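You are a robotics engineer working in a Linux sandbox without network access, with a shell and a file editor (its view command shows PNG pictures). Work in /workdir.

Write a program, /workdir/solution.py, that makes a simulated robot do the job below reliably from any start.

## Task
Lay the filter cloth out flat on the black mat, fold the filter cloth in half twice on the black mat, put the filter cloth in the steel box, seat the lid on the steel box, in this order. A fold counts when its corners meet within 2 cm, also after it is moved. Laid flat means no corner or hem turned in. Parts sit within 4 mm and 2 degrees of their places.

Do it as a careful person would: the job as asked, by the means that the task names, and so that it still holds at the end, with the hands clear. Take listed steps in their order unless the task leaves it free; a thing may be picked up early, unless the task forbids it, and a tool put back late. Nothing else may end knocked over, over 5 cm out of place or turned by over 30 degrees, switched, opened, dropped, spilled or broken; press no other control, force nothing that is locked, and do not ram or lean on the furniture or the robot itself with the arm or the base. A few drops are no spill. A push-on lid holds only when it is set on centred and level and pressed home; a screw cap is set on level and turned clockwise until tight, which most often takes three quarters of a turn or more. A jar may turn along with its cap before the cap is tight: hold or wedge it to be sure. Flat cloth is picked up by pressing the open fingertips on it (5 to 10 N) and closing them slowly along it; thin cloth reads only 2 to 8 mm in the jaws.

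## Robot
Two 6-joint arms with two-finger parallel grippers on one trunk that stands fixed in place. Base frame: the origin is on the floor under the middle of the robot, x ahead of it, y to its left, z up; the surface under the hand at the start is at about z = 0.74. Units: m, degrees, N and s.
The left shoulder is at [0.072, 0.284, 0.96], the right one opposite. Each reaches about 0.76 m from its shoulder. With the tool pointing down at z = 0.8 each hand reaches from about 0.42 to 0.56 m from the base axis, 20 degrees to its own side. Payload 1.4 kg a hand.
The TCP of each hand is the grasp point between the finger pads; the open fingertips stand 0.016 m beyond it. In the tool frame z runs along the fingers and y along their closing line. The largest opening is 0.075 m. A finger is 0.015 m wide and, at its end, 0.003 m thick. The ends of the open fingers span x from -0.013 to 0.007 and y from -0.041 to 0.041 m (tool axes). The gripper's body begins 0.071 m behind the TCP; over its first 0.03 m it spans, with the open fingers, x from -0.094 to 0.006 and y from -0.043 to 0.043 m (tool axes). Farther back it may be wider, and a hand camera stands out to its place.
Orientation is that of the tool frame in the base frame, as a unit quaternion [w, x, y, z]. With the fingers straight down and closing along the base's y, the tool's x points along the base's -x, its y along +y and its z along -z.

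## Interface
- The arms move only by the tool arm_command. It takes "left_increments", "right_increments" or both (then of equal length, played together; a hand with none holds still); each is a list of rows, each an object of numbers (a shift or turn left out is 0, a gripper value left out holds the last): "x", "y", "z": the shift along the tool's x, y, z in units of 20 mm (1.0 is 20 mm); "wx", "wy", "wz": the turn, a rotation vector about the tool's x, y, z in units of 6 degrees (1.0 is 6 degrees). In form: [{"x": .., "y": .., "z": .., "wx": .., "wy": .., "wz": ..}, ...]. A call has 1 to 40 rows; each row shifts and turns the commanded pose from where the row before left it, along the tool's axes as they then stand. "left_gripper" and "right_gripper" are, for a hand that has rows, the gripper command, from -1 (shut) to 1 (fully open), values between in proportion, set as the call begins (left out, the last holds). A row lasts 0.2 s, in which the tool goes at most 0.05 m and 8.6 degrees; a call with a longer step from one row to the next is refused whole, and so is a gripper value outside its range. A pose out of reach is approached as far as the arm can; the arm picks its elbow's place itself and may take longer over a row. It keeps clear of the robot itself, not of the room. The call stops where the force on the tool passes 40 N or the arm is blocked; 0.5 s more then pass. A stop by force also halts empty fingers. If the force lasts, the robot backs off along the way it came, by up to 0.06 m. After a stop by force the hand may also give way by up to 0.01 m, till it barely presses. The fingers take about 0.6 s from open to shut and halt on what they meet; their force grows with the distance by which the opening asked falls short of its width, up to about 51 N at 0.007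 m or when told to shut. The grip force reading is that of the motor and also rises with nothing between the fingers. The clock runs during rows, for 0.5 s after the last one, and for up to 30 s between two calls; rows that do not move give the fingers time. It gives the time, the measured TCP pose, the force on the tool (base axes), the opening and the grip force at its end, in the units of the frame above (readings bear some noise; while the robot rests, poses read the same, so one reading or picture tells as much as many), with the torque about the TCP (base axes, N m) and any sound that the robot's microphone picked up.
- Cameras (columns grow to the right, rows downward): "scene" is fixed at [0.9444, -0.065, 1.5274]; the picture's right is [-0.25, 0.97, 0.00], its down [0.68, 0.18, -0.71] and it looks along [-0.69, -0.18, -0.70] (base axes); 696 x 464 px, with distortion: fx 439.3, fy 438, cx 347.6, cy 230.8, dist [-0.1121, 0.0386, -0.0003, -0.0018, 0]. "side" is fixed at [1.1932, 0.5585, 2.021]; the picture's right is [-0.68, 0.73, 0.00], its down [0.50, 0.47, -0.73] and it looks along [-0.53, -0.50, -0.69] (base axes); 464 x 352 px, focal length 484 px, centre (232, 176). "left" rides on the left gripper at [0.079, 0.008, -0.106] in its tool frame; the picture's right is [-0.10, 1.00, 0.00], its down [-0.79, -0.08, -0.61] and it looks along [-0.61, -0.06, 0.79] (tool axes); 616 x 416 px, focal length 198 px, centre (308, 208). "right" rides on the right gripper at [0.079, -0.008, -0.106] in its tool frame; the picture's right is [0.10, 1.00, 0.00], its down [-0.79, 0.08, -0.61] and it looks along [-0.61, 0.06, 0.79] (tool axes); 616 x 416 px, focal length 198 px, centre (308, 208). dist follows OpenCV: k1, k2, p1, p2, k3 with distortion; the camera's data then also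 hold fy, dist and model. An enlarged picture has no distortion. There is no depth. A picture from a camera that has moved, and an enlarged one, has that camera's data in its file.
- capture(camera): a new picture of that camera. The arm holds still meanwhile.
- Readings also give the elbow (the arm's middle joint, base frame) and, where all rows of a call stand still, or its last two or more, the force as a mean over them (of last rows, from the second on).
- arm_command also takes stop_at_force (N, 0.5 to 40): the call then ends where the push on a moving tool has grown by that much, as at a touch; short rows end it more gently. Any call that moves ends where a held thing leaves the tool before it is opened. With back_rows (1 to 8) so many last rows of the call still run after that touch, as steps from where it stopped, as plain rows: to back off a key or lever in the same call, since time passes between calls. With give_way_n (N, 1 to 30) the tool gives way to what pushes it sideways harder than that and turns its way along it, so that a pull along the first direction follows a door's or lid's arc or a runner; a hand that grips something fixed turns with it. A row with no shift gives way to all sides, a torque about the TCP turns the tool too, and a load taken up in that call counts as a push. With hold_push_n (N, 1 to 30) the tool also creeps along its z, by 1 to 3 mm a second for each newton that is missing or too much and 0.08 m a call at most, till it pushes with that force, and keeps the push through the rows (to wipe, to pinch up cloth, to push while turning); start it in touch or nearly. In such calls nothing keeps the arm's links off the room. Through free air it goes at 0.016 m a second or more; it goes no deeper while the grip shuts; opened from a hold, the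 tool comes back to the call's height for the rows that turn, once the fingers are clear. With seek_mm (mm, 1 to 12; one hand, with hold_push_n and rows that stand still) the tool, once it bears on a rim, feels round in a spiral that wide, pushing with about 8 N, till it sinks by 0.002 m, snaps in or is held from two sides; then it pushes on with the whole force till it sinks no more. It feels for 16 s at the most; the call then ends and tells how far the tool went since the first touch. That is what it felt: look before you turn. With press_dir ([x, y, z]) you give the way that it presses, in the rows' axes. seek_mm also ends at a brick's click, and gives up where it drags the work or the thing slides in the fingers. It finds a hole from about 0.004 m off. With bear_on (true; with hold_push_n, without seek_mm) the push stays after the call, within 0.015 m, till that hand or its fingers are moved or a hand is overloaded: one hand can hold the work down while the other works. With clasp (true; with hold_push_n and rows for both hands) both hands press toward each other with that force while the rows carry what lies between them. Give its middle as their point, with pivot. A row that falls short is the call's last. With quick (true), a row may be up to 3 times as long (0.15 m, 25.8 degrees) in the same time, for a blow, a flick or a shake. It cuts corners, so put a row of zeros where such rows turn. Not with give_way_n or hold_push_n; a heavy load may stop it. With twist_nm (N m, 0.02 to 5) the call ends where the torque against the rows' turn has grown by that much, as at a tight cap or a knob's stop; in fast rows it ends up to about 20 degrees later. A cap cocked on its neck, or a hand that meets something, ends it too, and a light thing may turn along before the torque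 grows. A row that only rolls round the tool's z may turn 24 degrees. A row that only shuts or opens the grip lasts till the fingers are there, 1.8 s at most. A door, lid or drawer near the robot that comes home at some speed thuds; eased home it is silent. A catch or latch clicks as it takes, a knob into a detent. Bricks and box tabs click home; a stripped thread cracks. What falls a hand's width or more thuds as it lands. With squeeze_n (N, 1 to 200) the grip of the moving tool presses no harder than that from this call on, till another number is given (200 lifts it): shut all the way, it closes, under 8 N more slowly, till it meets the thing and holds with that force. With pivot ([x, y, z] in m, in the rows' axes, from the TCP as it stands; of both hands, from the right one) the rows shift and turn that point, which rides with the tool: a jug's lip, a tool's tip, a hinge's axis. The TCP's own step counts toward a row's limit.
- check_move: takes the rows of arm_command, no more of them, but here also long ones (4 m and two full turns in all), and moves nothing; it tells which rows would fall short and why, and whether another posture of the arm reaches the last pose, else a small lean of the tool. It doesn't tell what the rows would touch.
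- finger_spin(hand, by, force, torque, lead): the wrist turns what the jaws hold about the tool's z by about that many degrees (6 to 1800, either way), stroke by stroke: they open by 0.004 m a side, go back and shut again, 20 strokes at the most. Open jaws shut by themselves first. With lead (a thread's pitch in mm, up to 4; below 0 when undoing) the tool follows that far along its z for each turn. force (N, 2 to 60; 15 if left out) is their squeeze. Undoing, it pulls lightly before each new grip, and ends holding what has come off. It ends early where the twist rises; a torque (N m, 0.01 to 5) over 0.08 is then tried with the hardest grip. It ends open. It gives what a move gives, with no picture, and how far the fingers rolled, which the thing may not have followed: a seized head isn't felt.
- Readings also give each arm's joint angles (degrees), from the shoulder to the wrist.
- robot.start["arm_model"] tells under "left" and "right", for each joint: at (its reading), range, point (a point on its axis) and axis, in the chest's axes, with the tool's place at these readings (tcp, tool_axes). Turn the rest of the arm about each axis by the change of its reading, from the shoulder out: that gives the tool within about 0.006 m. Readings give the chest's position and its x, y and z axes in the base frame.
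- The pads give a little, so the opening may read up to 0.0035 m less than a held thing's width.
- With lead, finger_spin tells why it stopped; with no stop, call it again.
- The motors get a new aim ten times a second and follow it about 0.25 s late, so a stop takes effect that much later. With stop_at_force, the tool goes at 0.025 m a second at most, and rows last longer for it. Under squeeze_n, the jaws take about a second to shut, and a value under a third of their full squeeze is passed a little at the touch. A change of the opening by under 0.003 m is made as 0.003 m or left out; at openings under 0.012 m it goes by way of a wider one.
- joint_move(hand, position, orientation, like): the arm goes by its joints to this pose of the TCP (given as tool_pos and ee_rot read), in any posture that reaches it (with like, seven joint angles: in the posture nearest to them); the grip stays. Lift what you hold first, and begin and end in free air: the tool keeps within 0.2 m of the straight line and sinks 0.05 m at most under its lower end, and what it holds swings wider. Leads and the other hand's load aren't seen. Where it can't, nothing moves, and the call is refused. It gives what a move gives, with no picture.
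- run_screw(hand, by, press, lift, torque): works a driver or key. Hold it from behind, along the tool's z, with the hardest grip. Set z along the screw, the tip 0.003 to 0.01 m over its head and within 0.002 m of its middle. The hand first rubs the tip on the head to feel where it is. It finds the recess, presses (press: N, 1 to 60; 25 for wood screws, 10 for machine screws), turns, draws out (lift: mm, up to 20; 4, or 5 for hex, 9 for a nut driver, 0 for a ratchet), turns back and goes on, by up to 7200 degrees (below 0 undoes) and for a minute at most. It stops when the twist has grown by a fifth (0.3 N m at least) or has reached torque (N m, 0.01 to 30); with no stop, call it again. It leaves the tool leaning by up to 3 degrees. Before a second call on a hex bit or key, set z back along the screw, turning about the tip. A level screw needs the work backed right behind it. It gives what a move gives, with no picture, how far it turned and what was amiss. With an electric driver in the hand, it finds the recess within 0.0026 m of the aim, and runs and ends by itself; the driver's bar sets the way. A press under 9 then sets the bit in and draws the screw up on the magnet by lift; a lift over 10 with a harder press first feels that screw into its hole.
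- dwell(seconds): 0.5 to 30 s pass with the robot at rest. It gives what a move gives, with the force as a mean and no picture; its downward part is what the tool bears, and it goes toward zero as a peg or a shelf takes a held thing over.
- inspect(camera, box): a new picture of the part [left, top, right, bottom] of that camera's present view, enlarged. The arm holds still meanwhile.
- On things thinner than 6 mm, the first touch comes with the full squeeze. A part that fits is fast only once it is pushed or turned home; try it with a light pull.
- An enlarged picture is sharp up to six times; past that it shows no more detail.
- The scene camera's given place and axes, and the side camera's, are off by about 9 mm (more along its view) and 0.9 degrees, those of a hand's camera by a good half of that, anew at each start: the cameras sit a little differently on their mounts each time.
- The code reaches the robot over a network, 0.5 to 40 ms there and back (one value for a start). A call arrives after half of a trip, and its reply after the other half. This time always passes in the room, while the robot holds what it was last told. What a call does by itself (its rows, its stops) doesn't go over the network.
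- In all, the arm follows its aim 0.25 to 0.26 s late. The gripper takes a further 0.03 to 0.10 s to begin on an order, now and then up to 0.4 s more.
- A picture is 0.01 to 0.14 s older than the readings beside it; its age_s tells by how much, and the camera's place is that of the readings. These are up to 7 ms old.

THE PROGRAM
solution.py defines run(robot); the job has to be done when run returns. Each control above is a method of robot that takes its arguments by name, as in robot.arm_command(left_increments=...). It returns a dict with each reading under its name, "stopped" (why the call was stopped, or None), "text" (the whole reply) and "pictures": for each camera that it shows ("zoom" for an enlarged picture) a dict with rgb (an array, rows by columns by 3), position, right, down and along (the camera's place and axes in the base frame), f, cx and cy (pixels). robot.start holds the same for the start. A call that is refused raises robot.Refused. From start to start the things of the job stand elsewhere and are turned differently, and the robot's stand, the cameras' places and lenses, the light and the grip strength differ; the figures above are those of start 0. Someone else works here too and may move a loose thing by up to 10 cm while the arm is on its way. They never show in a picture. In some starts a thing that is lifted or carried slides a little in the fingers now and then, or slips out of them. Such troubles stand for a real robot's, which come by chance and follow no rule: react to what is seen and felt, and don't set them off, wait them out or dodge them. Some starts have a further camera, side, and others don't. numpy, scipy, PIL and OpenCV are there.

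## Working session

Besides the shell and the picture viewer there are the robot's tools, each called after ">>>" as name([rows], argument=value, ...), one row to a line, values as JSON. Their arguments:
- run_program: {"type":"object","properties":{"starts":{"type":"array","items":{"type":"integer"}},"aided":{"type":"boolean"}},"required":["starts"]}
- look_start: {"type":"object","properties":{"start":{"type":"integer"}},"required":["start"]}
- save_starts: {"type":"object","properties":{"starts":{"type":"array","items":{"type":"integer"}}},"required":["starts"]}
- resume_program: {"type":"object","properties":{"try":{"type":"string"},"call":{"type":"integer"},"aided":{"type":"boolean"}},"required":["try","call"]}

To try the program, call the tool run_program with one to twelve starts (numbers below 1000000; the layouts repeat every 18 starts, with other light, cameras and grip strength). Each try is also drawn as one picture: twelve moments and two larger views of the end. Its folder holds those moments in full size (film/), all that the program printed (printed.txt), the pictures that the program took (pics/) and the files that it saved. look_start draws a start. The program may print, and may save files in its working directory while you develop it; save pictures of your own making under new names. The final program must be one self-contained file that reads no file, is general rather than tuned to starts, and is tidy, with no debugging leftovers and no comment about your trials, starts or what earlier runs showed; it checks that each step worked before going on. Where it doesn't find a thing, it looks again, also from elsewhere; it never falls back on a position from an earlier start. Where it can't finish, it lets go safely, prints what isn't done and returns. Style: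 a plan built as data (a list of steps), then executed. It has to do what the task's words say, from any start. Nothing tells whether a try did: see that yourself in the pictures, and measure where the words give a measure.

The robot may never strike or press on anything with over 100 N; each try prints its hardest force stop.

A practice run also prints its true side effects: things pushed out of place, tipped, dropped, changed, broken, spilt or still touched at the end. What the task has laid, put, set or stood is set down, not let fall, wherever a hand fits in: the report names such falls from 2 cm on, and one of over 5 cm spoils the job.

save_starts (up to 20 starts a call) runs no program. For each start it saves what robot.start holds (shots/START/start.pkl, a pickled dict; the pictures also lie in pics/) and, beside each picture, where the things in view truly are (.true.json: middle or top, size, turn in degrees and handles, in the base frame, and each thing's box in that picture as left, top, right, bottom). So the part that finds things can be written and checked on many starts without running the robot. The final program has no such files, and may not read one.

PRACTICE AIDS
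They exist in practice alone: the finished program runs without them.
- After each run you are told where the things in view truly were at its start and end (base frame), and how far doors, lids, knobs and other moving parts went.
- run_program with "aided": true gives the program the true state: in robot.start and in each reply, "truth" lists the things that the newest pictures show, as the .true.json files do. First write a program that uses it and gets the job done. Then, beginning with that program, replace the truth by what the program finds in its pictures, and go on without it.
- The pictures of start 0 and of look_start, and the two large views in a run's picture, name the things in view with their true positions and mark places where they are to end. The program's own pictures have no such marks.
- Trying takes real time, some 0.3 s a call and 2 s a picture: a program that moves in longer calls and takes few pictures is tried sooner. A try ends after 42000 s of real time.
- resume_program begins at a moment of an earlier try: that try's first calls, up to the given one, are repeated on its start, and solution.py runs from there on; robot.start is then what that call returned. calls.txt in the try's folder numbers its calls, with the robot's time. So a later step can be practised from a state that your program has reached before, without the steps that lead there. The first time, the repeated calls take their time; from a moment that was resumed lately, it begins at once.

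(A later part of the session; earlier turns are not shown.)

```bash
cd /workdir; cat src/i_box.py; cat src/g_cloth_hands.py
```

```text
# ---------------------------------------------------------------- into the box

BOX_LIFTING = ((0.008, 0.03, 5), (0.03, 0.06, 10))
BOX_HANGING = ((0.1, 0.14, 30), (0.16, 0.235, 40), (0.16, 0.27, 20))
BOX_TRAILING = ((0.165, 0.27, 20), (0.15, 0.2, 20), (0.07, 0.135, 25), (0.02, 0.07, 36), (0, 0.025, 36))


def box_cloth(job):
    """Scoop up the four loose corners together, hang the cloth by them, and trail it along the box's diagonal."""
    rig, box, hand = job.rig, job.box, job.rig.right
    corner = job.cloth.quad(job.site.ahead)[0 if job.hem_side > 0 else 3]
    options = [scoop for scoop in scoop_options(hand, corner, 4, (0,), (0,)) if direction(scoop.facing) @ job.site.ahead > 0]
    if not options:
        raise Failed('the folded cloth is out of reach')
    scoop = options[0]
    if not take(rig, [scoop], 0.02):
        raise Failed('the folded cloth cannot be taken')
    if not rig.line({hand: scoop.lifting(BOX_LIFTING)}, speed=0.1) or left_behind(rig, scoop, 0.19):
        lay_back(rig, [scoop])
        raise Spoilt('a layer was left behind')
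    yaw = wrap(box.yaw + np.pi / 4 - heading(scoop.bisector), np.pi / 2)
    way = -direction(heading(scoop.bisector) + yaw)
    route = scoop.lifting(BOX_HANGING)
    for back, height, lean in BOX_TRAILING:
        route.append(hand.reach(at(box.middle + (0.073 - back) * way, height),
                                tipped(way, rad(lean)) @ about_z(yaw) @ scoop.axes, route[-1], np.r_[left_of(way), 0]))
    for part in (slice(0, 4), slice(4, None)):
        if not rig.line({hand: route[part]}, speed=0.14) or hand.width < HOLDING:
            raise Spoilt('the cloth was lost on the way')
        stage_fold(part.start, [scoop])
    let_go(rig, [hand], 0.022)


def boxed(job):
    """Whether the cloth shows in the box's opening, and nowhere outside it."""
    grid = Grid(job.box.middle - 0.2, job.box.middle + 0.2, 0.002)
    beyond = job.box.outside(grid.xy)
    shown = [grid.draw(view, cloth_pixels(view) & ~view.hidden, MAT_Z + BOX_RIM) > 0.5 for view in job.views]
    inside, outside = ([(cloth & part).sum() * grid.step ** 2 for cloth in shown] for part in (beyond < 0, beyond > 0.005))
    note('boxed', np.array(inside) * 10, np.array(outside) * 10)
    return max(inside) > 0.008 and min(sorted(outside)[-2:]) < 0.0004


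# ---------------------------------------------------------------- handling the cloth

CLOTH_SIDE = 0.318
LAYER = 0.002
SCOOP_OPENINGS = {1: 0.034, 2: 0.04, 4: 0.058}
SCOOP_STEPS = {1: 0.0013, 2: 0.0024, 4: 0.005}
SCOOP_LEADS = {1: 0.0, 2: 0.008, 4: 0.012}
SCOOP_MARGIN = 0.006
SCOOP_DEPTH = 0.62
JAW_SPEED = 0.026
PRESS_FORCE = 2.0
HOVER = 0.09
HOLDING = 0.0011
DOUBLED = 0.00205


def side_of(hand):
    return 1 if hand.name == 'left' else -1


def upright(hand, tip, facing=None, tilt=0.0):
    """Joint angles for this place with the fingers pointing down as nearly as they can, facing so or as now."""
    way = hand.outward(tip)
    roll = np.clip(hand.q[5] if facing is None else facing - way, JOINT_LOW[5], JOINT_HIGH[5])
    guess = np.r_[hand.joints(tip, grip_axes(way, tilt))[:5], roll]
    return hand.reach(tip, grip_axes(way + roll, tilt, way), guess, np.r_[left_of(direction(way)), 0])


def watch_pose(hand, xy):
    """A pose high by the shoulder from which the hand's camera sees this place clear of the fingers."""
    way, far = hand.outward(xy), norm(xy - hand.foot[:2])
    tilt = np.clip(np.arctan2(far - 0.13, 0.45) - rad(8), rad(12), rad(45))
    return upright(hand, at(hand.foot[:2] + 0.24 * direction(way), 0.33), way, tilt)


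def park_pose(hand):
    """A pose off to the arm's own side, out of the other's way and of the cameras' view."""
    way = hand.outward((0, 0)) / 4 + side_of(hand) * rad(55)
    return upright(hand, at(hand.foot[:2] + 0.27 * direction(way), 0.3), way, rad(20))


def tipped(toward, angle):
    """The turn that tips this level direction downward."""
    return turn(np.r_[left_of(toward), 0] * angle)


class Scoop:
    """A grasp in which one finger holds the cloth down and the other sweeps a corner over the mat up against it."""

    press, aims, narrowest, slide, across, thinnest = 3.0, 2, 0.014, 0.85, 0.0, HOLDING

    def __init__(self, hand, xy, bisector, layers, swing, side, least_tilt):
        self.hand, self.bisector, self.layers, self.least_tilt = hand, bisector, layers, least_tilt
        self.opening, self.step, self.lead = SCOOP_OPENINGS[layers], SCOOP_STEPS[layers], SCOOP_LEADS[layers]
        self.swing = swing
        self.inward = direction(heading(bisector) + self.across + swing)
        self.facing = hand.outward(xy) + wrap(heading(self.inward) + side * np.pi / 2 - hand.outward(xy))
        self.aim_at(xy)

    def aim_at(self, xy):
        """Take this as the place to be grasped, and tilt the fingers until the arm has room to spare there."""
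        hand, self.xy = self.hand, xy
        for self.tilt in np.arange(self.least_tilt, rad(49), rad(2)):
            self.place()
            self.axes = grip_axes(self.facing, self.tilt)
            self.q = hand.joints(at(self.middle), self.leaning(0))
            lifted = hand.joints(at(self.pinch, 0.015), self.leaning(1))
            self.possible = hand.can_take(self.q) and joint_room(lifted) > rad(2)
            if self.possible and min(self.q[2], lifted[2]) > ELBOW_SPARE:
                break
        fingers = hand.fingers(self.q, self.opening)
        self.possible = self.possible and all(thing.gaps(fingers).min() > 0.004 for thing in hand.obstacles.values())
        self.balls = hand.balls(self.q)
        self.cost = (self.tilt / rad(30)) ** 2 + (self.swing / rad(25)) ** 2

    def place(self):
        """Set where the open fingers come down, and where they meet."""
        heel = min(self.tilt / rad(12), 1) * 0.008 * direction(self.facing)
        self.middle = (self.xy + heel + self.inward * (self.opening / 2 - SCOOP_MARGIN)
                       + self.opening / 2 * (self.bisector - self.inward * (self.inward @ self.bisector)))
        self.pinch = self.middle + self.opening / 2 * self.inward

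    @property
    def home(self):
        """Where the shut jaws put the corner back as it lay."""
        return self.xy + SCOOP_DEPTH * self.opening * self.bisector

    def leaning(self, shut):
        """Axes that keep the outer finger on the mat and the inner one on the cloth when the jaws are so far shut."""
        return tipped(self.inward, -self.step / max((1 - shut) * self.opening, self.narrowest)) @ self.axes

    def pose(self, height, xy=None, shut=0.0):
        drop = self.step * min((1 - shut) * self.opening / self.narrowest, 1)
        tip = at(self.middle if xy is None else xy, height + 0.005 * np.sin(self.tilt) + drop / 2)
        return self.hand.reach(tip, self.leaning(shut), self.q, self.axes[:, 1])

    def sighted(self, view, within):
        """Where a view from close by shows the place to be taken; None if it is not there."""
        outline = cloth_outline([view])
        if not len(outline.points):
            return None
        corners = [corner.handle for corner in outline.corners if corner.inward @ self.bisector > 0.3]
        places = sorted(corners, key=lambda xy: norm(xy - self.xy)) + [outline.points[outline.nearest(self.xy)]]
        return next((xy for xy in places if norm(xy - self.xy) < within), None)

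    def aimed(self, view, within):
        xy = self.sighted(view, within)
        if xy is not None:
            self.aim_at(xy)
        return xy is not None

    def miss(self):
        return self.hand.tip[:2] - self.middle

    def amiss(self, rig):
        return not -0.007 < self.miss() @ self.inward < 0.004 or norm(self.miss()) > 0.008

    def sweeping(self, shares):
        """Joint aims with which the sticking joints slide the fingers to their meeting place, as the jaws shut so far."""
        hand, start = self.hand, self.hand.tip[:2]
        path = np.array([self.pose(-0.003, start + shut * (self.pinch - start), shut) for shut in shares])
        moves, usual = path[-1] - path[0], stiction(hand.q)
        ways = np.where(np.abs(moves) > rad(0.5), np.sign(moves), np.sign(hand.aim - hand.q))
        pull = hand.bearing(np.r_[self.inward, 0])
        pull = pull * self.lead / norm(hand.pose(hand.q + pull)[0] - hand.tip)
        hand.goal, hand.load = path[-1], hand.load + pull
        return list(path + hand.load + ways * usual * np.where(ways * hand.load < 0, self.slide, 1))

    def lifting(self, stops):
        """Joint angles for stops that are so far inward of the pinch, so high, and point so far toward the cloth."""
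        route = [self.hand.q]
        for inward, height, lean in stops:
            route.append(self.hand.reach(at(self.pinch + inward * self.bisector, height),
                                         tipped(self.bisector, -rad(lean)) @ self.axes, route[-1], self.axes[:, 0]))
        return route[1:]

    def hem(self, toward):
        """The heading of the corner's hem that runs more nearly that way."""
        angle = wrap(heading(toward) - heading(self.bisector))
        return heading(toward) - angle + np.copysign(np.pi / 4, angle)

    def carrying(self, hem, yaw, over, bend):
        """Axes that keep a line of this heading level, the cloth yawed, turned over about it and bent at the tips."""
        body = left_of(direction(hem)) * np.sign(left_of(direction(hem)) @ self.bisector)
        return about_z(yaw) @ tipped(body, over) @ tipped(self.inward, bend - np.pi / 2) @ self.axes


class TipScoop(Scoop):
    """A scoop of a square corner whose tip is turned in."""

    def sighted(self, view, within):
        outline = cloth_outline([view])
        corner = outline.square_corner(outline.nearest(self.xy)) if len(outline.points) > 200 else None
        if corner and corner.doubt < 20 and norm(corner.handle - self.xy) < within:
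            return corner.handle
        return super().sighted(view, within)


class EdgeScoop(Scoop):
    """A scoop of a place on the cloth's edge, the bisector standing square to it."""

    def sighted(self, view, within):
        outline = cloth_outline([view])
        xy = outline.crossing(self.xy, self.bisector) if len(outline.points) else None
        return xy if xy is not None and norm(xy - self.xy) < within else None


class Pinch(Scoop):
    """A grasp in which both fingers press on the cloth, either side of the bisector, and gather it up."""

    press, aims, across, inset = 7.0, 1, np.pi / 2, 0.05

    def place(self):
        self.middle = self.pinch = self.xy + self.inset * self.bisector
        self.step = 0.0


class LinePinch(Pinch, EdgeScoop):
    """A pinch at the end of a printed line."""

    aims, inset = 4, 0.018

    def amiss(self, rig):
        """Whether the fingertips, where they have come down, are off the edge or off the line between them."""
        across, tip = left_of(self.bisector), self.hand.tip
        line = printed_line([rig.glance(self.hand)], tip[:2], self.bisector, (0.0, 0.02), tip[2] - MAT_Z, 0.009)
        note('   line', self.hand.name[0], None if line is None else np.array([(line - self.xy) @ across, (tip[:2] - line) @ across]))
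        if line is not None:
            self.xy = self.xy + ((line - self.xy) @ across) * across
            self.place()
        return not -0.007 < self.miss() @ self.bisector < 0.004 or abs(self.miss() @ across) > 0.0015


class Stroke(Scoop):
    """A press on the top layer, from which the fingertips draw it along the bisector."""

    press, aims = 2.0, 1

    def place(self):
        self.middle = self.pinch = self.xy
        self.opening, self.step, self.lead = 0.018, 0.0, 0.0

    def draw(self, rig, length):
        """Aim farther and farther along, until the fingertips have slid so far; then lift them."""
        hand, start, ahead = self.hand, self.hand.tip[:2], length
        while (left := length - (hand.tip[:2] - start) @ self.bisector) > 0.0015 and ahead < length + 0.03:
            self.pinch, ahead = start + ahead * self.bisector, ahead + max(0.6 * left, 0.002)
            rig.command({hand: list(np.linspace(hand.aim, self.sweeping([0, 1])[-1], 4)[1:])})
            note('   drawn', np.array([(hand.tip[:2] - start) @ self.bisector, (hand.tip[:2] - start) @ left_of(self.bisector), hand.tip[2] - MAT_Z]))
        rig.line({hand: [self.pose(0.04, hand.tip[:2])]}, speed=0.08)


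def scoop_options(hand, corner, layers=1, tilts=(0,), swings=(0, 15, -15, 30, -30), kind=Scoop):
    """The scoops of this corner that the hand can make, the easiest first."""
    options = [kind(hand, corner.xy, corner.inward, layers, rad(swing), side, rad(tilt))
               for swing in swings for side in (1, -1) for tilt in tilts]
    return sorted((scoop for scoop in options if scoop.possible), key=lambda scoop: scoop.cost)


def touch_down(rig, scoops):
    """Set the open fingertips on their places, again where they miss."""
    rig.line({s.hand: [s.pose(0.024)] for s in scoops}, rows=3)
    astray, leads = scoops, dict.fromkeys(scoops, 0.0)
    for left in reversed(range(scoops[0].aims)):
        rig.line({s.hand: [s.pose(0.009, s.middle + leads[s])] for s in astray}, rows=2)
        rig.line({s.hand: [s.pose(-0.003, s.middle + leads[s])] for s in astray}, speed=0.02,
                 loads={s.hand: s.hand.bearing(-s.press * UP) for s in astray})
        note(' miss', *[np.array([s.miss() @ s.bisector, s.miss() @ left_of(s.bisector)]) for s in astray])
        astray = [s for s in astray if s.amiss(rig)]
        if not left or not astray:
            break
        leads = {s: leads[s] - 0.7 * s.miss() for s in astray}
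        rig.line({s.hand: [s.pose(0.02, s.middle + leads[s])] for s in astray}, rows=2)


def sweep(rig, scoops):
    """Shut the jaws slowly while each hand follows the place where its fingers are to meet."""
    closed = JAW_SPEED * ROW_TIME * np.arange(max(s.opening for s in scoops) / JAW_SPEED / ROW_TIME + 2)
    aims = {s.hand: s.sweeping(np.minimum(closed / s.opening, 1)) for s in scoops}
    rig.command({hand: list(np.linspace(hand.aim, path[0], 3)[1:]) for hand, path in aims.items()})
    stage_scoop('ready', scoops)
    rig.command({hand: path[1:] for hand, path in aims.items()}, **rig.set_jaws(dict.fromkeys(aims, 0.0)), squeeze_n=30)
    if max(hand.width for hand in aims) > 0.006:
        rig.rest(0.5)
    note('  swept', *[f'w{s.hand.width * 1e4:.0f} lag {(s.pinch - s.hand.tip[:2]) @ s.inward * 1e3:.0f} z{(s.hand.tip[2] - MAT_Z) * 1e3:.1f}' for s in scoops])
    stage_scoop('shut', scoops)
    for scoop in scoops:
        scoop.pinch = scoop.hand.tip[:2]
    rig.line({s.hand: [s.pose(0.016, s.pinch, 1)] for s in scoops}, speed=0.1)


def take(rig, scoops, within=0.025):
    """Look closely, set the open fingers down and sweep the cloth up; whether all hands hold it."""
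    idle = {hand: park_pose(hand) for hand in rig.hands if all(s.hand is not hand for s in scoops) and hand.opening}
    for tried, steeper in enumerate((1.0, 1.4, 0.5)):
        if not rig.travel({s.hand: s.pose(HOVER) for s in scoops} | idle, openings={s.hand: s.opening for s in scoops}):
            return False
        idle = {}
        for scoop in scoops:
            scoop.step *= steeper
            if not scoop.aimed(rig.look(scoop.hand.name), within + 0.01 * tried):
                note('aim failed')
                return False
        touch_down(rig, scoops)
        note(*[f'press {s.hand.name[0]} {(s.xy * 1e3).round()} in {np.degrees(heading(s.inward)):.0f} face {np.degrees(s.facing):.0f} tilt {np.degrees(s.tilt):.0f} z{(s.hand.tip[2] - MAT_Z) * 1e3:.0f} off {s.miss() @ s.bisector * 1e3:.0f},{s.miss() @ left_of(s.bisector) * 1e3:.0f} F{s.hand.force[2]:.0f} step {s.step * 1e3:.1f} |' for s in scoops])
        stage_scoop('down', scoops)
        sweep(rig, scoops)
        stage_scoop('held', scoops)
        scoops = [s for s in scoops if s.hand.width < s.thinnest]
        if not scoops:
            return True
        rig.line({s.hand: [s.pose(0.008, s.home, 1)] for s in scoops}, speed=0.05)
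        let_go(rig, [scoop.hand for scoop in scoops])
    return False


def left_behind(rig, scoop, beyond):
    """Whether a layer sticks out so far beyond the outer finger, now that the hand has lifted the corner."""
    view, (tip, axes) = rig.glance(scoop.hand), scoop.hand.pose()
    outer = -axes[:, 1] * np.sign(scoop.axes[:2, 1] @ scoop.inward)
    edge = largest_patch(cloth_pixels(view))[0][:, ::-1]
    stage_left(scoop, ((view.rays(edge) - unit(tip - view.place)) @ outer).max(initial=0))
    return ((view.rays(edge) - unit(tip - view.place)) @ outer > beyond).sum() > 5


def lay_back(rig, scoops):
    """Put scooped corners back where they lay."""
    rig.line({s.hand: [s.pose(0.035, s.pinch, 1), s.pose(0.01, s.home, 1)] for s in scoops}, speed=0.1)
    let_go(rig, [scoop.hand for scoop in scoops])


def let_go(rig, hands, opening=0.018):
    """Open the fingers a little and draw them back off the cloth."""
    rig.grip(dict.fromkeys(hands, opening), rows=2)
    routes = {}
    for hand in hands:
        tip, axes = hand.pose()
        routes[hand] = [hand.reach(tip - back * axes[:, 2] + up * UP, axes, hand.q)
                        for back, up in ((0.024, 0.006), (0.04, 0.03))]
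    rig.line(routes, speed=0.12)


def pinch_anywhere(rig, outline):
    """Pinch the cloth up where it is deepest and a hand gets at it; that hand, or None."""
    depth = cv2.distanceTransform(np.uint8(outline.mask), cv2.DIST_L2, 3)[::12, ::12]
    cells = np.argwhere(depth > 8)
    for xy in TABLE_GRID.place(12 * cells[np.argsort(-depth[tuple(cells.T)])])[:80]:
        hand = min(rig.hands, key=lambda hand: norm(xy - hand.foot[:2]))
        low, high = (upright(hand, at(xy, height), hand.outward(xy)) for height in (0.002, 0.12))
        clear = all(thing.gaps(hand.fingers(low, 0.04)).min() > 0.006 for thing in rig.obstacles.values())
        if clear and not rig.obstacles['lid'].outside(xy) < 0 and norm(hand.pose(low)[0] - at(xy)) < 0.006:
            rig.travel({hand: high, rig.other(hand): park_pose(rig.other(hand))}, openings={hand: 0.04})
            rig.line({hand: [upright(hand, at(xy, 0.03))]}, speed=0.12)
            rig.line({hand: [low]}, speed=0.03, loads={hand: hand.bearing(-PRESS_FORCE * UP, low)})
            rig.grip({hand: 0.0}, rows=9, squeeze_n=30)
            rig.line({hand: [high]}, speed=0.12)
            return hand if hand.width > HOLDING else None
    return None


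def put_down(rig):
    """Lower whatever the hands still hold to just over the mat, and let it go."""
    for hand in rig.hands:
        if hand.opening == 0 and hand.width > HOLDING and hand.tip[2] > MAT_Z + 0.04:
            side = side_of(hand)
            place = np.clip(hand.tip[:2] * [1, side], [-0.12, 0.08], [0.05, 0.14]) * [1, side]
            rig.line({hand: [upright(hand, at(place, 0.015))]}, speed=0.15)
        if hand.opening == 0:
            let_go(rig, [hand], 0.03)
```

```bash
cd /workdir; cat src/h_cloth_steps.py
```

```text
# ---------------------------------------------------------------- spreading

LAYING = ((0.3, 0.295, 85, -35), (0.2, 0.19, 70, -5), (0.11, 0.09, 45, 20), (0.05, 0.035, 20, 40), (0, 0.014, 0, 50))
STRAIGHTENING = ((0.008, 0.035, 20), (0.045, 0.075, 40), (0.09, 0.085, 40), (0.048, 0.072, 40), (0.016, 0.036, 40),
                 (0.007, 0.022, 40))
MOST_MENDS = 2
SHOVELLING = ((0.03, 0.04, -30), (0.03, 0.004, -30), (-0.03, 0.004, -30), (-0.04, 0.03, -30))


class Site:
    """Where the cloth is to lie: its middle, and the way that leads from its near hem to its far one."""

    def __init__(self, middle, ahead):
        self.middle, self.ahead, self.left = np.array(middle), direction(ahead), left_of(direction(ahead))

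    def xy(self, ahead, left=0.0):
        return self.middle + ahead * self.ahead + left * self.left


def choose_site(rig):
    between = (rig.left.foot + rig.right.foot)[:2] / 2
    near, rightmost = (between[0] + 0.245, 0.012) if between[0] > -0.45 else (-0.205, 0.025)
    return Site((near + CLOTH_SIDE / 2, np.clip(between[1], rightmost, 0.03)), 0.0)


class Hold:
    """A corner in the jaws, and how the hand must turn to lay the cloth ahead of it on the site."""

    def __init__(self, scoop, toward, site):
        self.scoop, self.hand, self.hem = scoop, scoop.hand, scoop.hem(toward)
        self.yaw = heading(toward) - self.hem + wrap(heading(-side_of(self.hand) * site.left) - heading(toward))
        self.flips = direction(heading(scoop.bisector) + self.yaw) @ site.ahead < 0

    def joints(self, tip, share, steep, bend, guess):
        """For the cloth turned so far to the site, falling away ahead so steeply and bent so at the fingertips."""
        over, bend = (np.pi - steep, -bend) if self.flips else (steep, bend)
        yaw = share * self.yaw
        return self.hand.reach(tip, self.scoop.carrying(self.hem, yaw, over, bend), guess,
                               np.r_[direction(self.hem + yaw), 0])

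    def strain(self, site):
        """How far the wrist would fall short of keeping the hem untwisted."""
        lying = self.scoop.facing + self.yaw - self.flips * side_of(self.hand) * np.pi / 2
        hanging = lying + side_of(self.hand) * np.pi / 4
        rolls = [facing - self.hand.outward(site.xy(ahead, side_of(self.hand) * 0.14))
                 for facing, ahead in ((hanging, 0.2), (lying, -0.15))]
        return sum((max(abs(roll) - rad(112), 0) / rad(60)) ** 2 for roll in rolls)


def best_pair(job, corners, limit):
    """The cheapest scoops of two corners, by the left hand and the right, that keep the arms apart."""
    def cost(hold):
        return hold.scoop.cost + min(hold.strain(job.site), 2.5) + 2 * (nearly_open and not hold.flips)

    nearly_open = job.cloth.area > 0.7 * CLOTH_SIDE ** 2
    choices = [[(cost(Hold(s, other.xy - corner.xy, job.site)), s) for s in scoop_options(hand, corner)]
               for hand, corner, other in zip(job.rig.hands, corners, corners[::-1])]
    pairs = sorted(((a + b, s, t) for a, s in choices[0] for b, t in choices[1]), key=lambda pair: pair[0])
    return next(((cost, [s, t]) for cost, s, t in pairs if cost < limit and gap_between(s.balls, t.balls) > 0.03),
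                (np.inf, None))


def shunning(corner, shunned):
    return sum(cost for xy, cost in shunned if norm(corner.xy - xy) < 0.03)


def choose_hem(job):
    """Scoops for the two pointed places of the outline that most likely span a whole hem."""
    def corner_cost(corner):
        return min(corner.doubt, 12) / 4 + min(corner.blunt / 0.012, 1) + shunning(corner, job.shunned)

    outline = job.cloth
    pairs = [(corner_cost(a) + corner_cost(b) + abs(norm(a.xy - b.xy) - CLOTH_SIDE + 0.01) / 0.04
              + min(outline.bulge(a.xy, b.xy) / 0.03, 2), a, b)
             for a, b in permutations(outline.corners, 2)
             if norm(a.xy - b.xy) > 0.18 and unit(a.xy - b.xy) @ job.site.left > -0.35]
    best = (np.inf, None)
    for cost, *corners in sorted(pairs, key=lambda pair: pair[0]):
        extra, scoops = best_pair(job, corners, 2 * (best[0] - cost)) if cost < best[0] else (0, None)
        if scoops:
            best = (cost + extra / 2, scoops)
    note('hem cost', float(best[0]))
    return best[1]


def choose_corner(rig, outline, shunned):
    """A scoop, by the left hand if it can, of the place of the outline that is most likely a corner."""
    options = [(min(corner.doubt, 30) / 3 + scoop.cost + 4 * (hand is rig.right) + 2 * shunning(corner, shunned), scoop)
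               for corner in outline.corners for hand in rig.hands for scoop in scoop_options(hand, corner)[:1]]
    return [min(options, key=lambda option: option[0])[1]] if options else None


def trail_out(rig, site, hand):
    """Hang the cloth by one corner and trail it over the mat, which brings its other corners out."""
    side = side_of(hand)
    start, end = site.xy(0.14, 0.02 - 0.17 * side), site.xy(-0.11, 0.03 + 0.16 * side)
    facing = hand.outward(site.middle)
    rise = [upright(hand, at((hand.tip[:2] + start) / 2, 0.28)), upright(hand, at(start, 0.46), facing)]
    fall = [upright(hand, at(start + share * (end - start), height), facing)
            for share, height in ((0.14, 0.39), (0.8, 0.09), (1, 0.012))]
    if rig.line({hand: rise}, speed=0.25) and rig.line({hand: fall}, speed=0.18):
        let_go(rig, [hand], 0.03)


def hang_and_lay(rig, site, scoops):
    """Lift the cloth by two places, draw it taut, and lay it out toward the robot; how the hands hold it."""
    left, right = rig.hands
    holds = [Hold(s, t.xy - s.xy, site) for s, t in (scoops, scoops[::-1])]
    middle, across = (left.tip + right.tip)[:2] / 2, (left.tip - right.tip)[:2]
    swing, span = wrap(heading(site.left) - heading(across)), norm(across)
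    front = max(0.01 - CLOTH_SIDE / 2, 0.033 - MAT_HALF[0] - site.middle @ site.ahead)
    top = site.xy(front + 0.34)

    def lead(stops, **options):
        routes = {hand: [hand.q] for hand in rig.hands}
        for xy, width, height, share, steep, bend in stops:
            way = direction(heading(across) + share * swing)
            for hold in holds:
                tip = at(xy + side_of(hold.hand) * width / 2 * way, height)
                routes[hold.hand].append(hold.joints(tip, share, steep(hold), bend(hold), routes[hold.hand][-1]))
        if not rig.line({hand: route[1:] for hand, route in routes.items()}, **options):
            raise Failed('a corner was lost on the way')

    def rising(share):
        return (lambda hold: np.pi / 2 * (2 - share if hold.flips else share),
                lambda hold: (1 - share) * np.pi / 2 * (-1 if hold.flips else 1) - share * rad(45))

    def fixed(steep, bend):
        return lambda hold: rad(steep), lambda hold: rad(bend)

    lead([(middle + share ** 2 * (top - middle), max(0.96 * span, share * 0.2), 0.02 + 0.32 * share ** 0.7, share,
           *rising(share ** 0.6)) for share in (0.1, 0.25, 0.5, 0.75, 1)], speed=0.22)
    for _ in range(8):
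        span = norm(left.tip - right.tip)
        lead([(top, span + 0.03, 0.34, 1, *rising(1))], speed=0.05)
        if norm(left.tip - right.tip) < span + 0.018:
            break
    span = norm(left.tip - right.tip)
    note('taut', float(span), 'flips', [h.flips for h in holds], [round(np.degrees(h.yaw)) for h in holds])
    aside = np.array([max(-0.13 - site.xy(front)[0], 0.02), 0.035]) * (span > CLOTH_SIDE + 0.035)
    lead([(site.xy(front + ahead) + aside * (1 - ahead / 0.3), span + 0.008, height, 1, *fixed(steep, bend))
          for ahead, height, steep, bend in LAYING], speed=0.16)
    stage('laid', scoops)
    return holds


def flaw(outline, site):
    """How far the outline is from the whole square lying on the mat; under 1, no hem is turned in."""
    if outline.area < 0.8 * CLOTH_SIDE ** 2:
        return np.inf
    quad = outline.quad(site.ahead)
    sides = [(a.xy, b.xy, 0.028 + 1.3 * max(a.blunt, b.blunt)) for a, b in zip(quad, quad[1:] + quad[:1])]
    note('quad', 'sides', np.array([norm(a - b) for a, b, _ in sides]), 'bulge', np.array([outline.bulge(*side) for side in sides]), 'blunt', np.array([c.blunt for c in quad]), 'angle', [round(np.degrees(c.angle)) for c in quad])
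    return max([(1 - outline.area / CLOTH_SIDE ** 2) / 0.04]
               + [max(c.blunt / 0.042, (np.abs(c.xy) - MAT_HALF).max() / 0.02) for c in quad]
               + [max((CLOTH_SIDE - norm(a - b)) / 0.016, outline.bulge(a, b, skip) / 0.012) for a, b, skip in sides])


def missing_tip(job, corner):
    """How much of the corner's tip is missing, judged by how wide it ends in enlarged pictures."""
    rig, spot, missing = job.rig, [at(corner.xy + 0.025 * corner.inward)], []
    for view in [rig.zoom(view, spot, 0.065) for view in job.views if view.camera in HANDS] + rig.fixed_views(spot, 0.065):
        points = cloth_outline([view]).points - corner.xy
        points = points[norm(points, axis=1) < 0.035]
        if len(points) > 30:
            depth, aside = points @ corner.inward, points @ left_of(corner.inward)
            missing.append(np.mean([np.ptp(aside[depth < depth.min() + cut]) / 2 - cut for cut in (0.002, 0.004, 0.006)]))
    stage_tip(job, corner, missing)
    return np.median(missing) if missing and corner.blunt < 0.016 else corner.blunt


def mends(job, corner):
    return sum(norm(corner.xy - xy) < 0.06 for xy in job.mended)


def turned_tips(job):
    """The corners of the open cloth whose tips stand up or are turned in, the near ones first."""
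    if job.tips is None:
        quad = job.cloth.quad(job.site.ahead)
        missing = [missing_tip(job, corner) for corner in quad]
        short = [max(part, corner.blunt - 0.005) for corner, part in zip(quad, missing)]
        slack = 0.0003 * job.tries[flatten_tips]
        job.tips = [quad[k] for k in (0, 3, 1, 2)
                    if missing[k] > 0.0072 + slack or k in (0, 3) and not mends(job, quad[k]) and short[k] > 0.0052 + slack]
    return job.tips


def lies_open(job):
    return flaw(job.cloth, job.site) < min(0.8 + 0.05 * job.tries[spread_cloth], 1.3)


def lies_flat(job):
    return lies_open(job) and not turned_tips(job)


def lay_by(job, scoops):
    """Take the cloth by these two places and lay it out; whether it could be taken."""
    rig, site = job.rig, job.site
    if not take(rig, scoops, 0.035):
        return False
    doubled = [hold for hold in hang_and_lay(rig, site, scoops) if hold.hand.width > DOUBLED]
    job.mended, job.shovelled = MOST_MENDS * [hold.hand.tip[:2] for hold in doubled if not hold.flips], False
    job.shunned = [(hand.tip[:2], 1.0) for hand in rig.hands]
    let_go(rig, rig.hands)
    return True


def spread_cloth(job):
    """One round of spreading: lay the cloth out by a hem or, where none shows, trail it out by a corner."""
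    rig, site, outline = job.rig, job.site, job.cloth
    if not len(outline.points):
        raise Failed('the cloth is not in view')
    heap = outline.area < 0.035 and np.ptp(outline.points, axis=0).max() < 0.27 or outline.middle[1] > 0.2
    stuck = job.lays >= 3 and outline.area < 0.9 * CLOTH_SIDE ** 2
    scoops = not heap and not stuck and choose_hem(job) or choose_corner(rig, outline, job.shunned)
    if not scoops or job.misses >= 3:
        hand, job.shunned, job.lays, job.misses = pinch_anywhere(rig, outline), [], 0, 0
        return hand and trail_out(rig, site, hand)
    if len(scoops) == 2 and lay_by(job, scoops):
        job.lays, job.misses = job.lays + 1, 0
    elif len(scoops) == 1 and take(rig, scoops, 0.035):
        trail_out(rig, site, scoops[0].hand)
        job.shunned, job.lays, job.misses = [], 0, 0
    else:
        job.shunned, job.misses = job.shunned + [(scoop.xy, 3.0) for scoop in scoops], job.misses + 1


def straighten_tip(job, corner):
    """Scoop up a tip that is turned up and in, let the cloth's weight bend it back, and lay it down again."""
    rig = job.rig
    options = [scoop for hand in rig.hands for scoop in scoop_options(hand, corner, kind=TipScoop)]
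    scoop = min(options, key=lambda scoop: scoop.cost, default=None)
    job.mended.append(corner.xy)
    if not scoop or not take(rig, [scoop], 0.025):
        raise Failed('the tip cannot be taken')
    doubled = scoop.hand.width > DOUBLED
    rig.line({scoop.hand: scoop.lifting(STRAIGHTENING)}, speed=0.12)
    stage('mended', [scoop])
    let_go(rig, [scoop.hand])
    if doubled and not job.shovelled:
        job.shovelled = True
        stage_snap('before shovel', scoop.hand)
        rig.line({scoop.hand: scoop.lifting(SHOVELLING)}, speed=0.07, openings={scoop.hand: 0.0})


def turn_over(job):
    """Lay the open cloth out anew by its far corners."""
    scoops = best_pair(job, job.cloth.quad(job.site.ahead)[1:3], np.inf)[1] or choose_hem(job)
    if not scoops or not lay_by(job, scoops):
        raise Failed('the cloth cannot be turned over')


def flatten_tips(job):
    """Straighten a near tip; one that is far or tucked under is got at by turning the cloth over."""
    for corner in turned_tips(job):
        near = (corner.xy - job.cloth.middle) @ job.site.ahead < 0
        if near and mends(job, corner) < MOST_MENDS:
            return straighten_tip(job, corner)
    return turn_over(job)


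# ---------------------------------------------------------------- folding

End = namedtuple('End', 'xy inward')
HANG_HEIGHT = 0.178
SAGGING = np.array([1, 1.06])
TRAILING = ((0.235, 0.168, -5, 45), (0.195, 0.147, -5, 40), (0.14, 0.125, -5, 40), (0.08, 0.08, -5, 45),
            (0.025, 0.03, 0, 48), (0, 0.012, 0, 50))


def line_ends(job, along):
    """The two ends of the printed line that halves the cloth and runs about that way, the one behind first."""
    along, middle = job.cloth.squared(along), cv2.minAreaRect(np.float32(job.cloth.points))[0]
    half = np.ptp(job.cloth.points @ along) / 2
    places = [printed_line(job.views, middle - half * way, way, (0.02, 0.06), LAYER, 0.025) for way in (along, -along)]
    if any(xy is None for xy in places):
        raise Failed('the line to fold on does not show')
    along = unit(places[1] - places[0])
    return [End(job.cloth.crossing(xy, along), way) for xy, way in zip(places, (along, -along))]


def line_pinch(hand, end, ahead, tilt):
    """A pinch of this end of the line, the fingers pointing ahead by this tilt at least; or None."""
    options = scoop_options(hand, end, 1, (tilt,), (0,), LinePinch)
    return next((pinch for pinch in options if direction(pinch.facing) @ ahead > 0), None)


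def lead_line(rig, grips, way, stops, speed):
    """Lead the pinches through stops that give each its place, its height and how far it points against the way."""
    routes = {grip.hand: [grip.hand.q] for grip in grips}
    for stop in stops:
        for grip, (xy, height, trailing) in zip(grips, stop):
            axes = tipped(way, rad(trailing)) @ about_z(wrap(heading(way) - heading(grip.inward), np.pi)) @ grip.axes
            routes[grip.hand].append(grip.hand.reach(at(xy, height), axes, routes[grip.hand][-1], np.r_[left_of(way), 0]))
    went = rig.line({hand: route[1:] for hand, route in routes.items()}, speed)
    if not went and len(stops) > 1 or min(hand.width for hand in routes) < HOLDING:
        raise Failed('the cloth was lost on the way')


def folding_place(job):
    """Where the middle of the cloth is to lie once folded: ahead between the arms, and clear of the box."""
    site, between = job.site, (job.rig.left.foot + job.rig.right.foot)[:2] / 2
    clear = np.clip(0.333 - (between - job.box.middle) @ site.left, 0, 0.05)
    return site.xy(-0.003, (between - site.middle) @ site.left + clear)


def line_grips(job):
    """For each side that the cloth can be laid down toward: its cost, that side, and the near and the far pinch."""
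    rig, ahead, place = job.rig, job.site.ahead, folding_place(job)
    near_end, far_end = line_ends(job, ahead)
    plans = []
    for hand in rig.hands:
        grips = [line_pinch(rig.other(hand), near_end, ahead, 6), line_pinch(hand, far_end, ahead, 36)]
        cost = norm(far_end.xy - hand.foot[:2]) + 2 * norm(place - hand.foot[:2]) - 10 * limp_side(job, side_of(hand))
        plans += [(cost, side_of(hand), grips)] if all(grips) else []
    return sorted(plans, key=lambda plan: plan[0])


def limp_side(job, side):
    """Whether the near corner on this side lies on the limp diagonal, whose tips are the easier to get under."""
    return side * sum(twill(view, job.cloth, job.site.ahead) for view in job.views if view.camera not in HANDS) <= 0


def lies_ready(job):
    """Whether the cloth lies flat, and so that the first fold can bring a limp corner lowest."""
    if not lies_flat(job):
        return False
    with suppress(Failed):
        return job.tries[turn_over] >= 2 or any(limp_side(job, side) for _, side, _ in line_grips(job))
    return True


def draw_even(rig, hand, place):
    """Draw the top layer toward the fold here, as it comes to lie too far out where the fingers stood upright."""
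    for stroke in scoop_options(hand, place, 2, (0,), (0,), Stroke)[:1]:
        rig.travel({hand: stroke.pose(0.04)})
        stage_stroke(stroke)
        touch_down(rig, [stroke])
        stroke.draw(rig, 0.006)


def fold_once(job):
    """Lift the cloth by its middle line, so that both halves hang from it, and lay them down on one side."""
    rig, ahead, plans = job.rig, job.site.ahead, line_grips(job)
    if not plans:
        raise Failed('the line is out of reach')
    _, side, (near, far) = plans[0]
    grips, way, job.hem_side, job.setbacks = [near, far], side * job.site.left, -side, 0
    note('  limp', limp_side(job, 1), stage_limpness(job) > 0, 'hem', job.hem_side, 'plans', len(plans))
    if not take(rig, [far], 0.015):
        raise Failed('the line cannot be taken')
    lead_line(rig, [far], way, [[(far.pinch, 0.02, 40)]], 0.1)
    if not take(rig, [near], 0.015):
        raise Failed('the line cannot be taken')
    start = np.array([near.pinch, far.pinch])
    end = folding_place(job) + CLOTH_SIDE / 4 * way
    halves = np.outer([-0.5, 0.5], ahead)
    top = end - TRAILING[0][0] * way + norm(start[1] - start[0]) * halves
    lead_line(rig, grips, way, [zip(start + share * (top - start), rise * HANG_HEIGHT * SAGGING, (-12, 42))
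                                for share, rise in ((0.05, 0.4), (0.25, 0.8), (0.5, 1), (0.9, 1))], 0.16)
    lead_line(rig, grips, way, [zip(top + 0.02 * halves, TRAILING[0][1] * SAGGING, TRAILING[0][2:])], 0.05)
    span = (far.hand.tip - near.hand.tip)[:2] @ ahead + 0.004
    note('  span', np.array([norm(start[1] - start[0]), span]))
    stage('hanging', grips, 0.17)
    lead_line(rig, grips, way, [zip(end - back * way + span * halves, height * SAGGING, trailing)
                                for back, height, *trailing in TRAILING[1:]], 0.12)
    stage('laid', grips, 0.17)
    spot = near.hand.tip[:2] + 0.02 * ahead - 0.045 * way
    let_go(rig, rig.hands)
    draw_even(rig, near.hand, End(spot, way))


FOLD_INSETS = {True: np.array([0.012, 0.021]), False: np.array([0.018, 0.0175])}
FOLD_ARC = ((0.03, 0.09), (0.11, 0.22), (0.3, 0.35), (0.5, 0.39), (0.68, 0.33), (0.83, 0.2), (0.95, 0.06), (1, 0))


def fold_route(scoop, other, end, arc=FOLD_ARC):
    """Joint angles that carry a scooped corner over to this place, and how badly the arm manages that."""
    hand, hem = scoop.hand, scoop.hem(other.xy - scoop.xy)
    along = direction(hem)
    start = scoop.pinch - 0.004 * scoop.inward
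    route, strain = [scoop.q], 0.0
    for share, rise in arc:
        tip = at(start + share * (end - start), 0.015 + rise * norm(end - start))
        over = np.pi - 2 * np.arctan2(rise, share)
        relief = turn([0, scoop.tilt * (0.35 * np.sin(over) + 0.3 * over / np.pi), 0])
        axes = scoop.carrying(hem, 0, over, np.pi / 2 - over * 135 / 180) @ relief
        route.append(hand.reach(tip, axes, route[-1], np.r_[along, 0]))
        place, actual = hand.pose(route[-1])
        strain = max(strain, norm(place - tip) / 0.002 + norm((axes.T - actual.T) @ np.r_[along, 0]) / 0.3)
    return route[1:], strain + norm(turn_vector(axes.T @ actual)) / rad(30)


def plan_fold(rig, corners, goals):
    """The cost and the scoops, by the left hand and the right, that best carry the corners onto the goals."""
    choices = []
    for hand, corner, other, goal in zip(rig.hands, corners, corners[::-1], goals):
        choices.append([])
        for scoop in scoop_options(hand, corner, 2, (0, 24), (0,)):
            route, strain = fold_route(scoop, other, goal, FOLD_ARC[1::2])
            stops = np.array([scoop.pose(HOVER), scoop.q] + route)
            between = interp1d(range(len(stops)), stops, axis=0)(np.linspace(0, len(stops) - 1, 2 * len(stops) - 1))
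            choices[-1].append((scoop.cost + strain, scoop, [hand.balls(q) for q in between]))
    plans = [(a + b + max(0.03 - min(map(gap_between, left_balls, right_balls)), 0) / 0.005, [s, t])
             for a, s, left_balls in choices[0] for b, t, right_balls in choices[1]]
    return min(plans, key=lambda plan: plan[0], default=(np.inf, None))


def fold_again(job):
    """Scoop up the two far corners and carry them over onto the near ones."""
    rig = job.rig
    near_left, far_left, far_right, near_right = job.cloth.quad(job.site.ahead)
    ahead = job.cloth.squared(job.site.ahead)
    goals = [corner.xy + FOLD_INSETS[side == job.hem_side] @ [ahead, -side * left_of(ahead)]
             for corner, side in ((near_left, 1), (near_right, -1))]
    cost, scoops = plan_fold(rig, (far_left, far_right), goals)
    note('fold plan', float(cost), *goals)
    if not scoops:
        raise Failed('the corners are out of reach')
    loose = scoops[job.hem_side < 0]
    loose.thinnest = DOUBLED
    if not take(rig, scoops, 0.02):
        raise Failed('the corners cannot be taken')
    routes = {s.hand: fold_route(s, t, goal)[0] for s, t, goal in zip(scoops, scoops[::-1], goals)}
    lifted = rig.line({hand: route[:2] for hand, route in routes.items()}, speed=0.12)
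    if not lifted or left_behind(rig, loose, 0.13):
        lay_back(rig, scoops)
        raise Spoilt('a layer was left behind')
    if not rig.line({hand: route[2:] for hand, route in routes.items()}, speed=0.12):
        raise Spoilt('a corner was lost on the way')
    rig.settle(rig.hands)
    stage_fold('end', scoops)
    let_go(rig, rig.hands)


def has_shape(outline, short, long):
    """Whether the outline fills a rectangle with these sides; a flap that is off makes it wider or leaves it gaps."""
    if not len(outline.points):
        return False
    sides = sorted(cv2.minAreaRect(np.float32(outline.points))[1])
    note('shape', np.array(sides), 'fill', outline.area / (short * long))
    return sides[0] < short + 0.012 and sides[1] < 1.04 * long + 0.009 and outline.area > 0.84 * short * long


def folded_once(job):
    return job.setbacks < 3 and has_shape(job.cloth, CLOTH_SIDE / 2, CLOTH_SIDE)


def folded_twice(job):
    return job.setbacks < 3 and has_shape(job.cloth, CLOTH_SIDE / 2, CLOTH_SIDE / 2)
```

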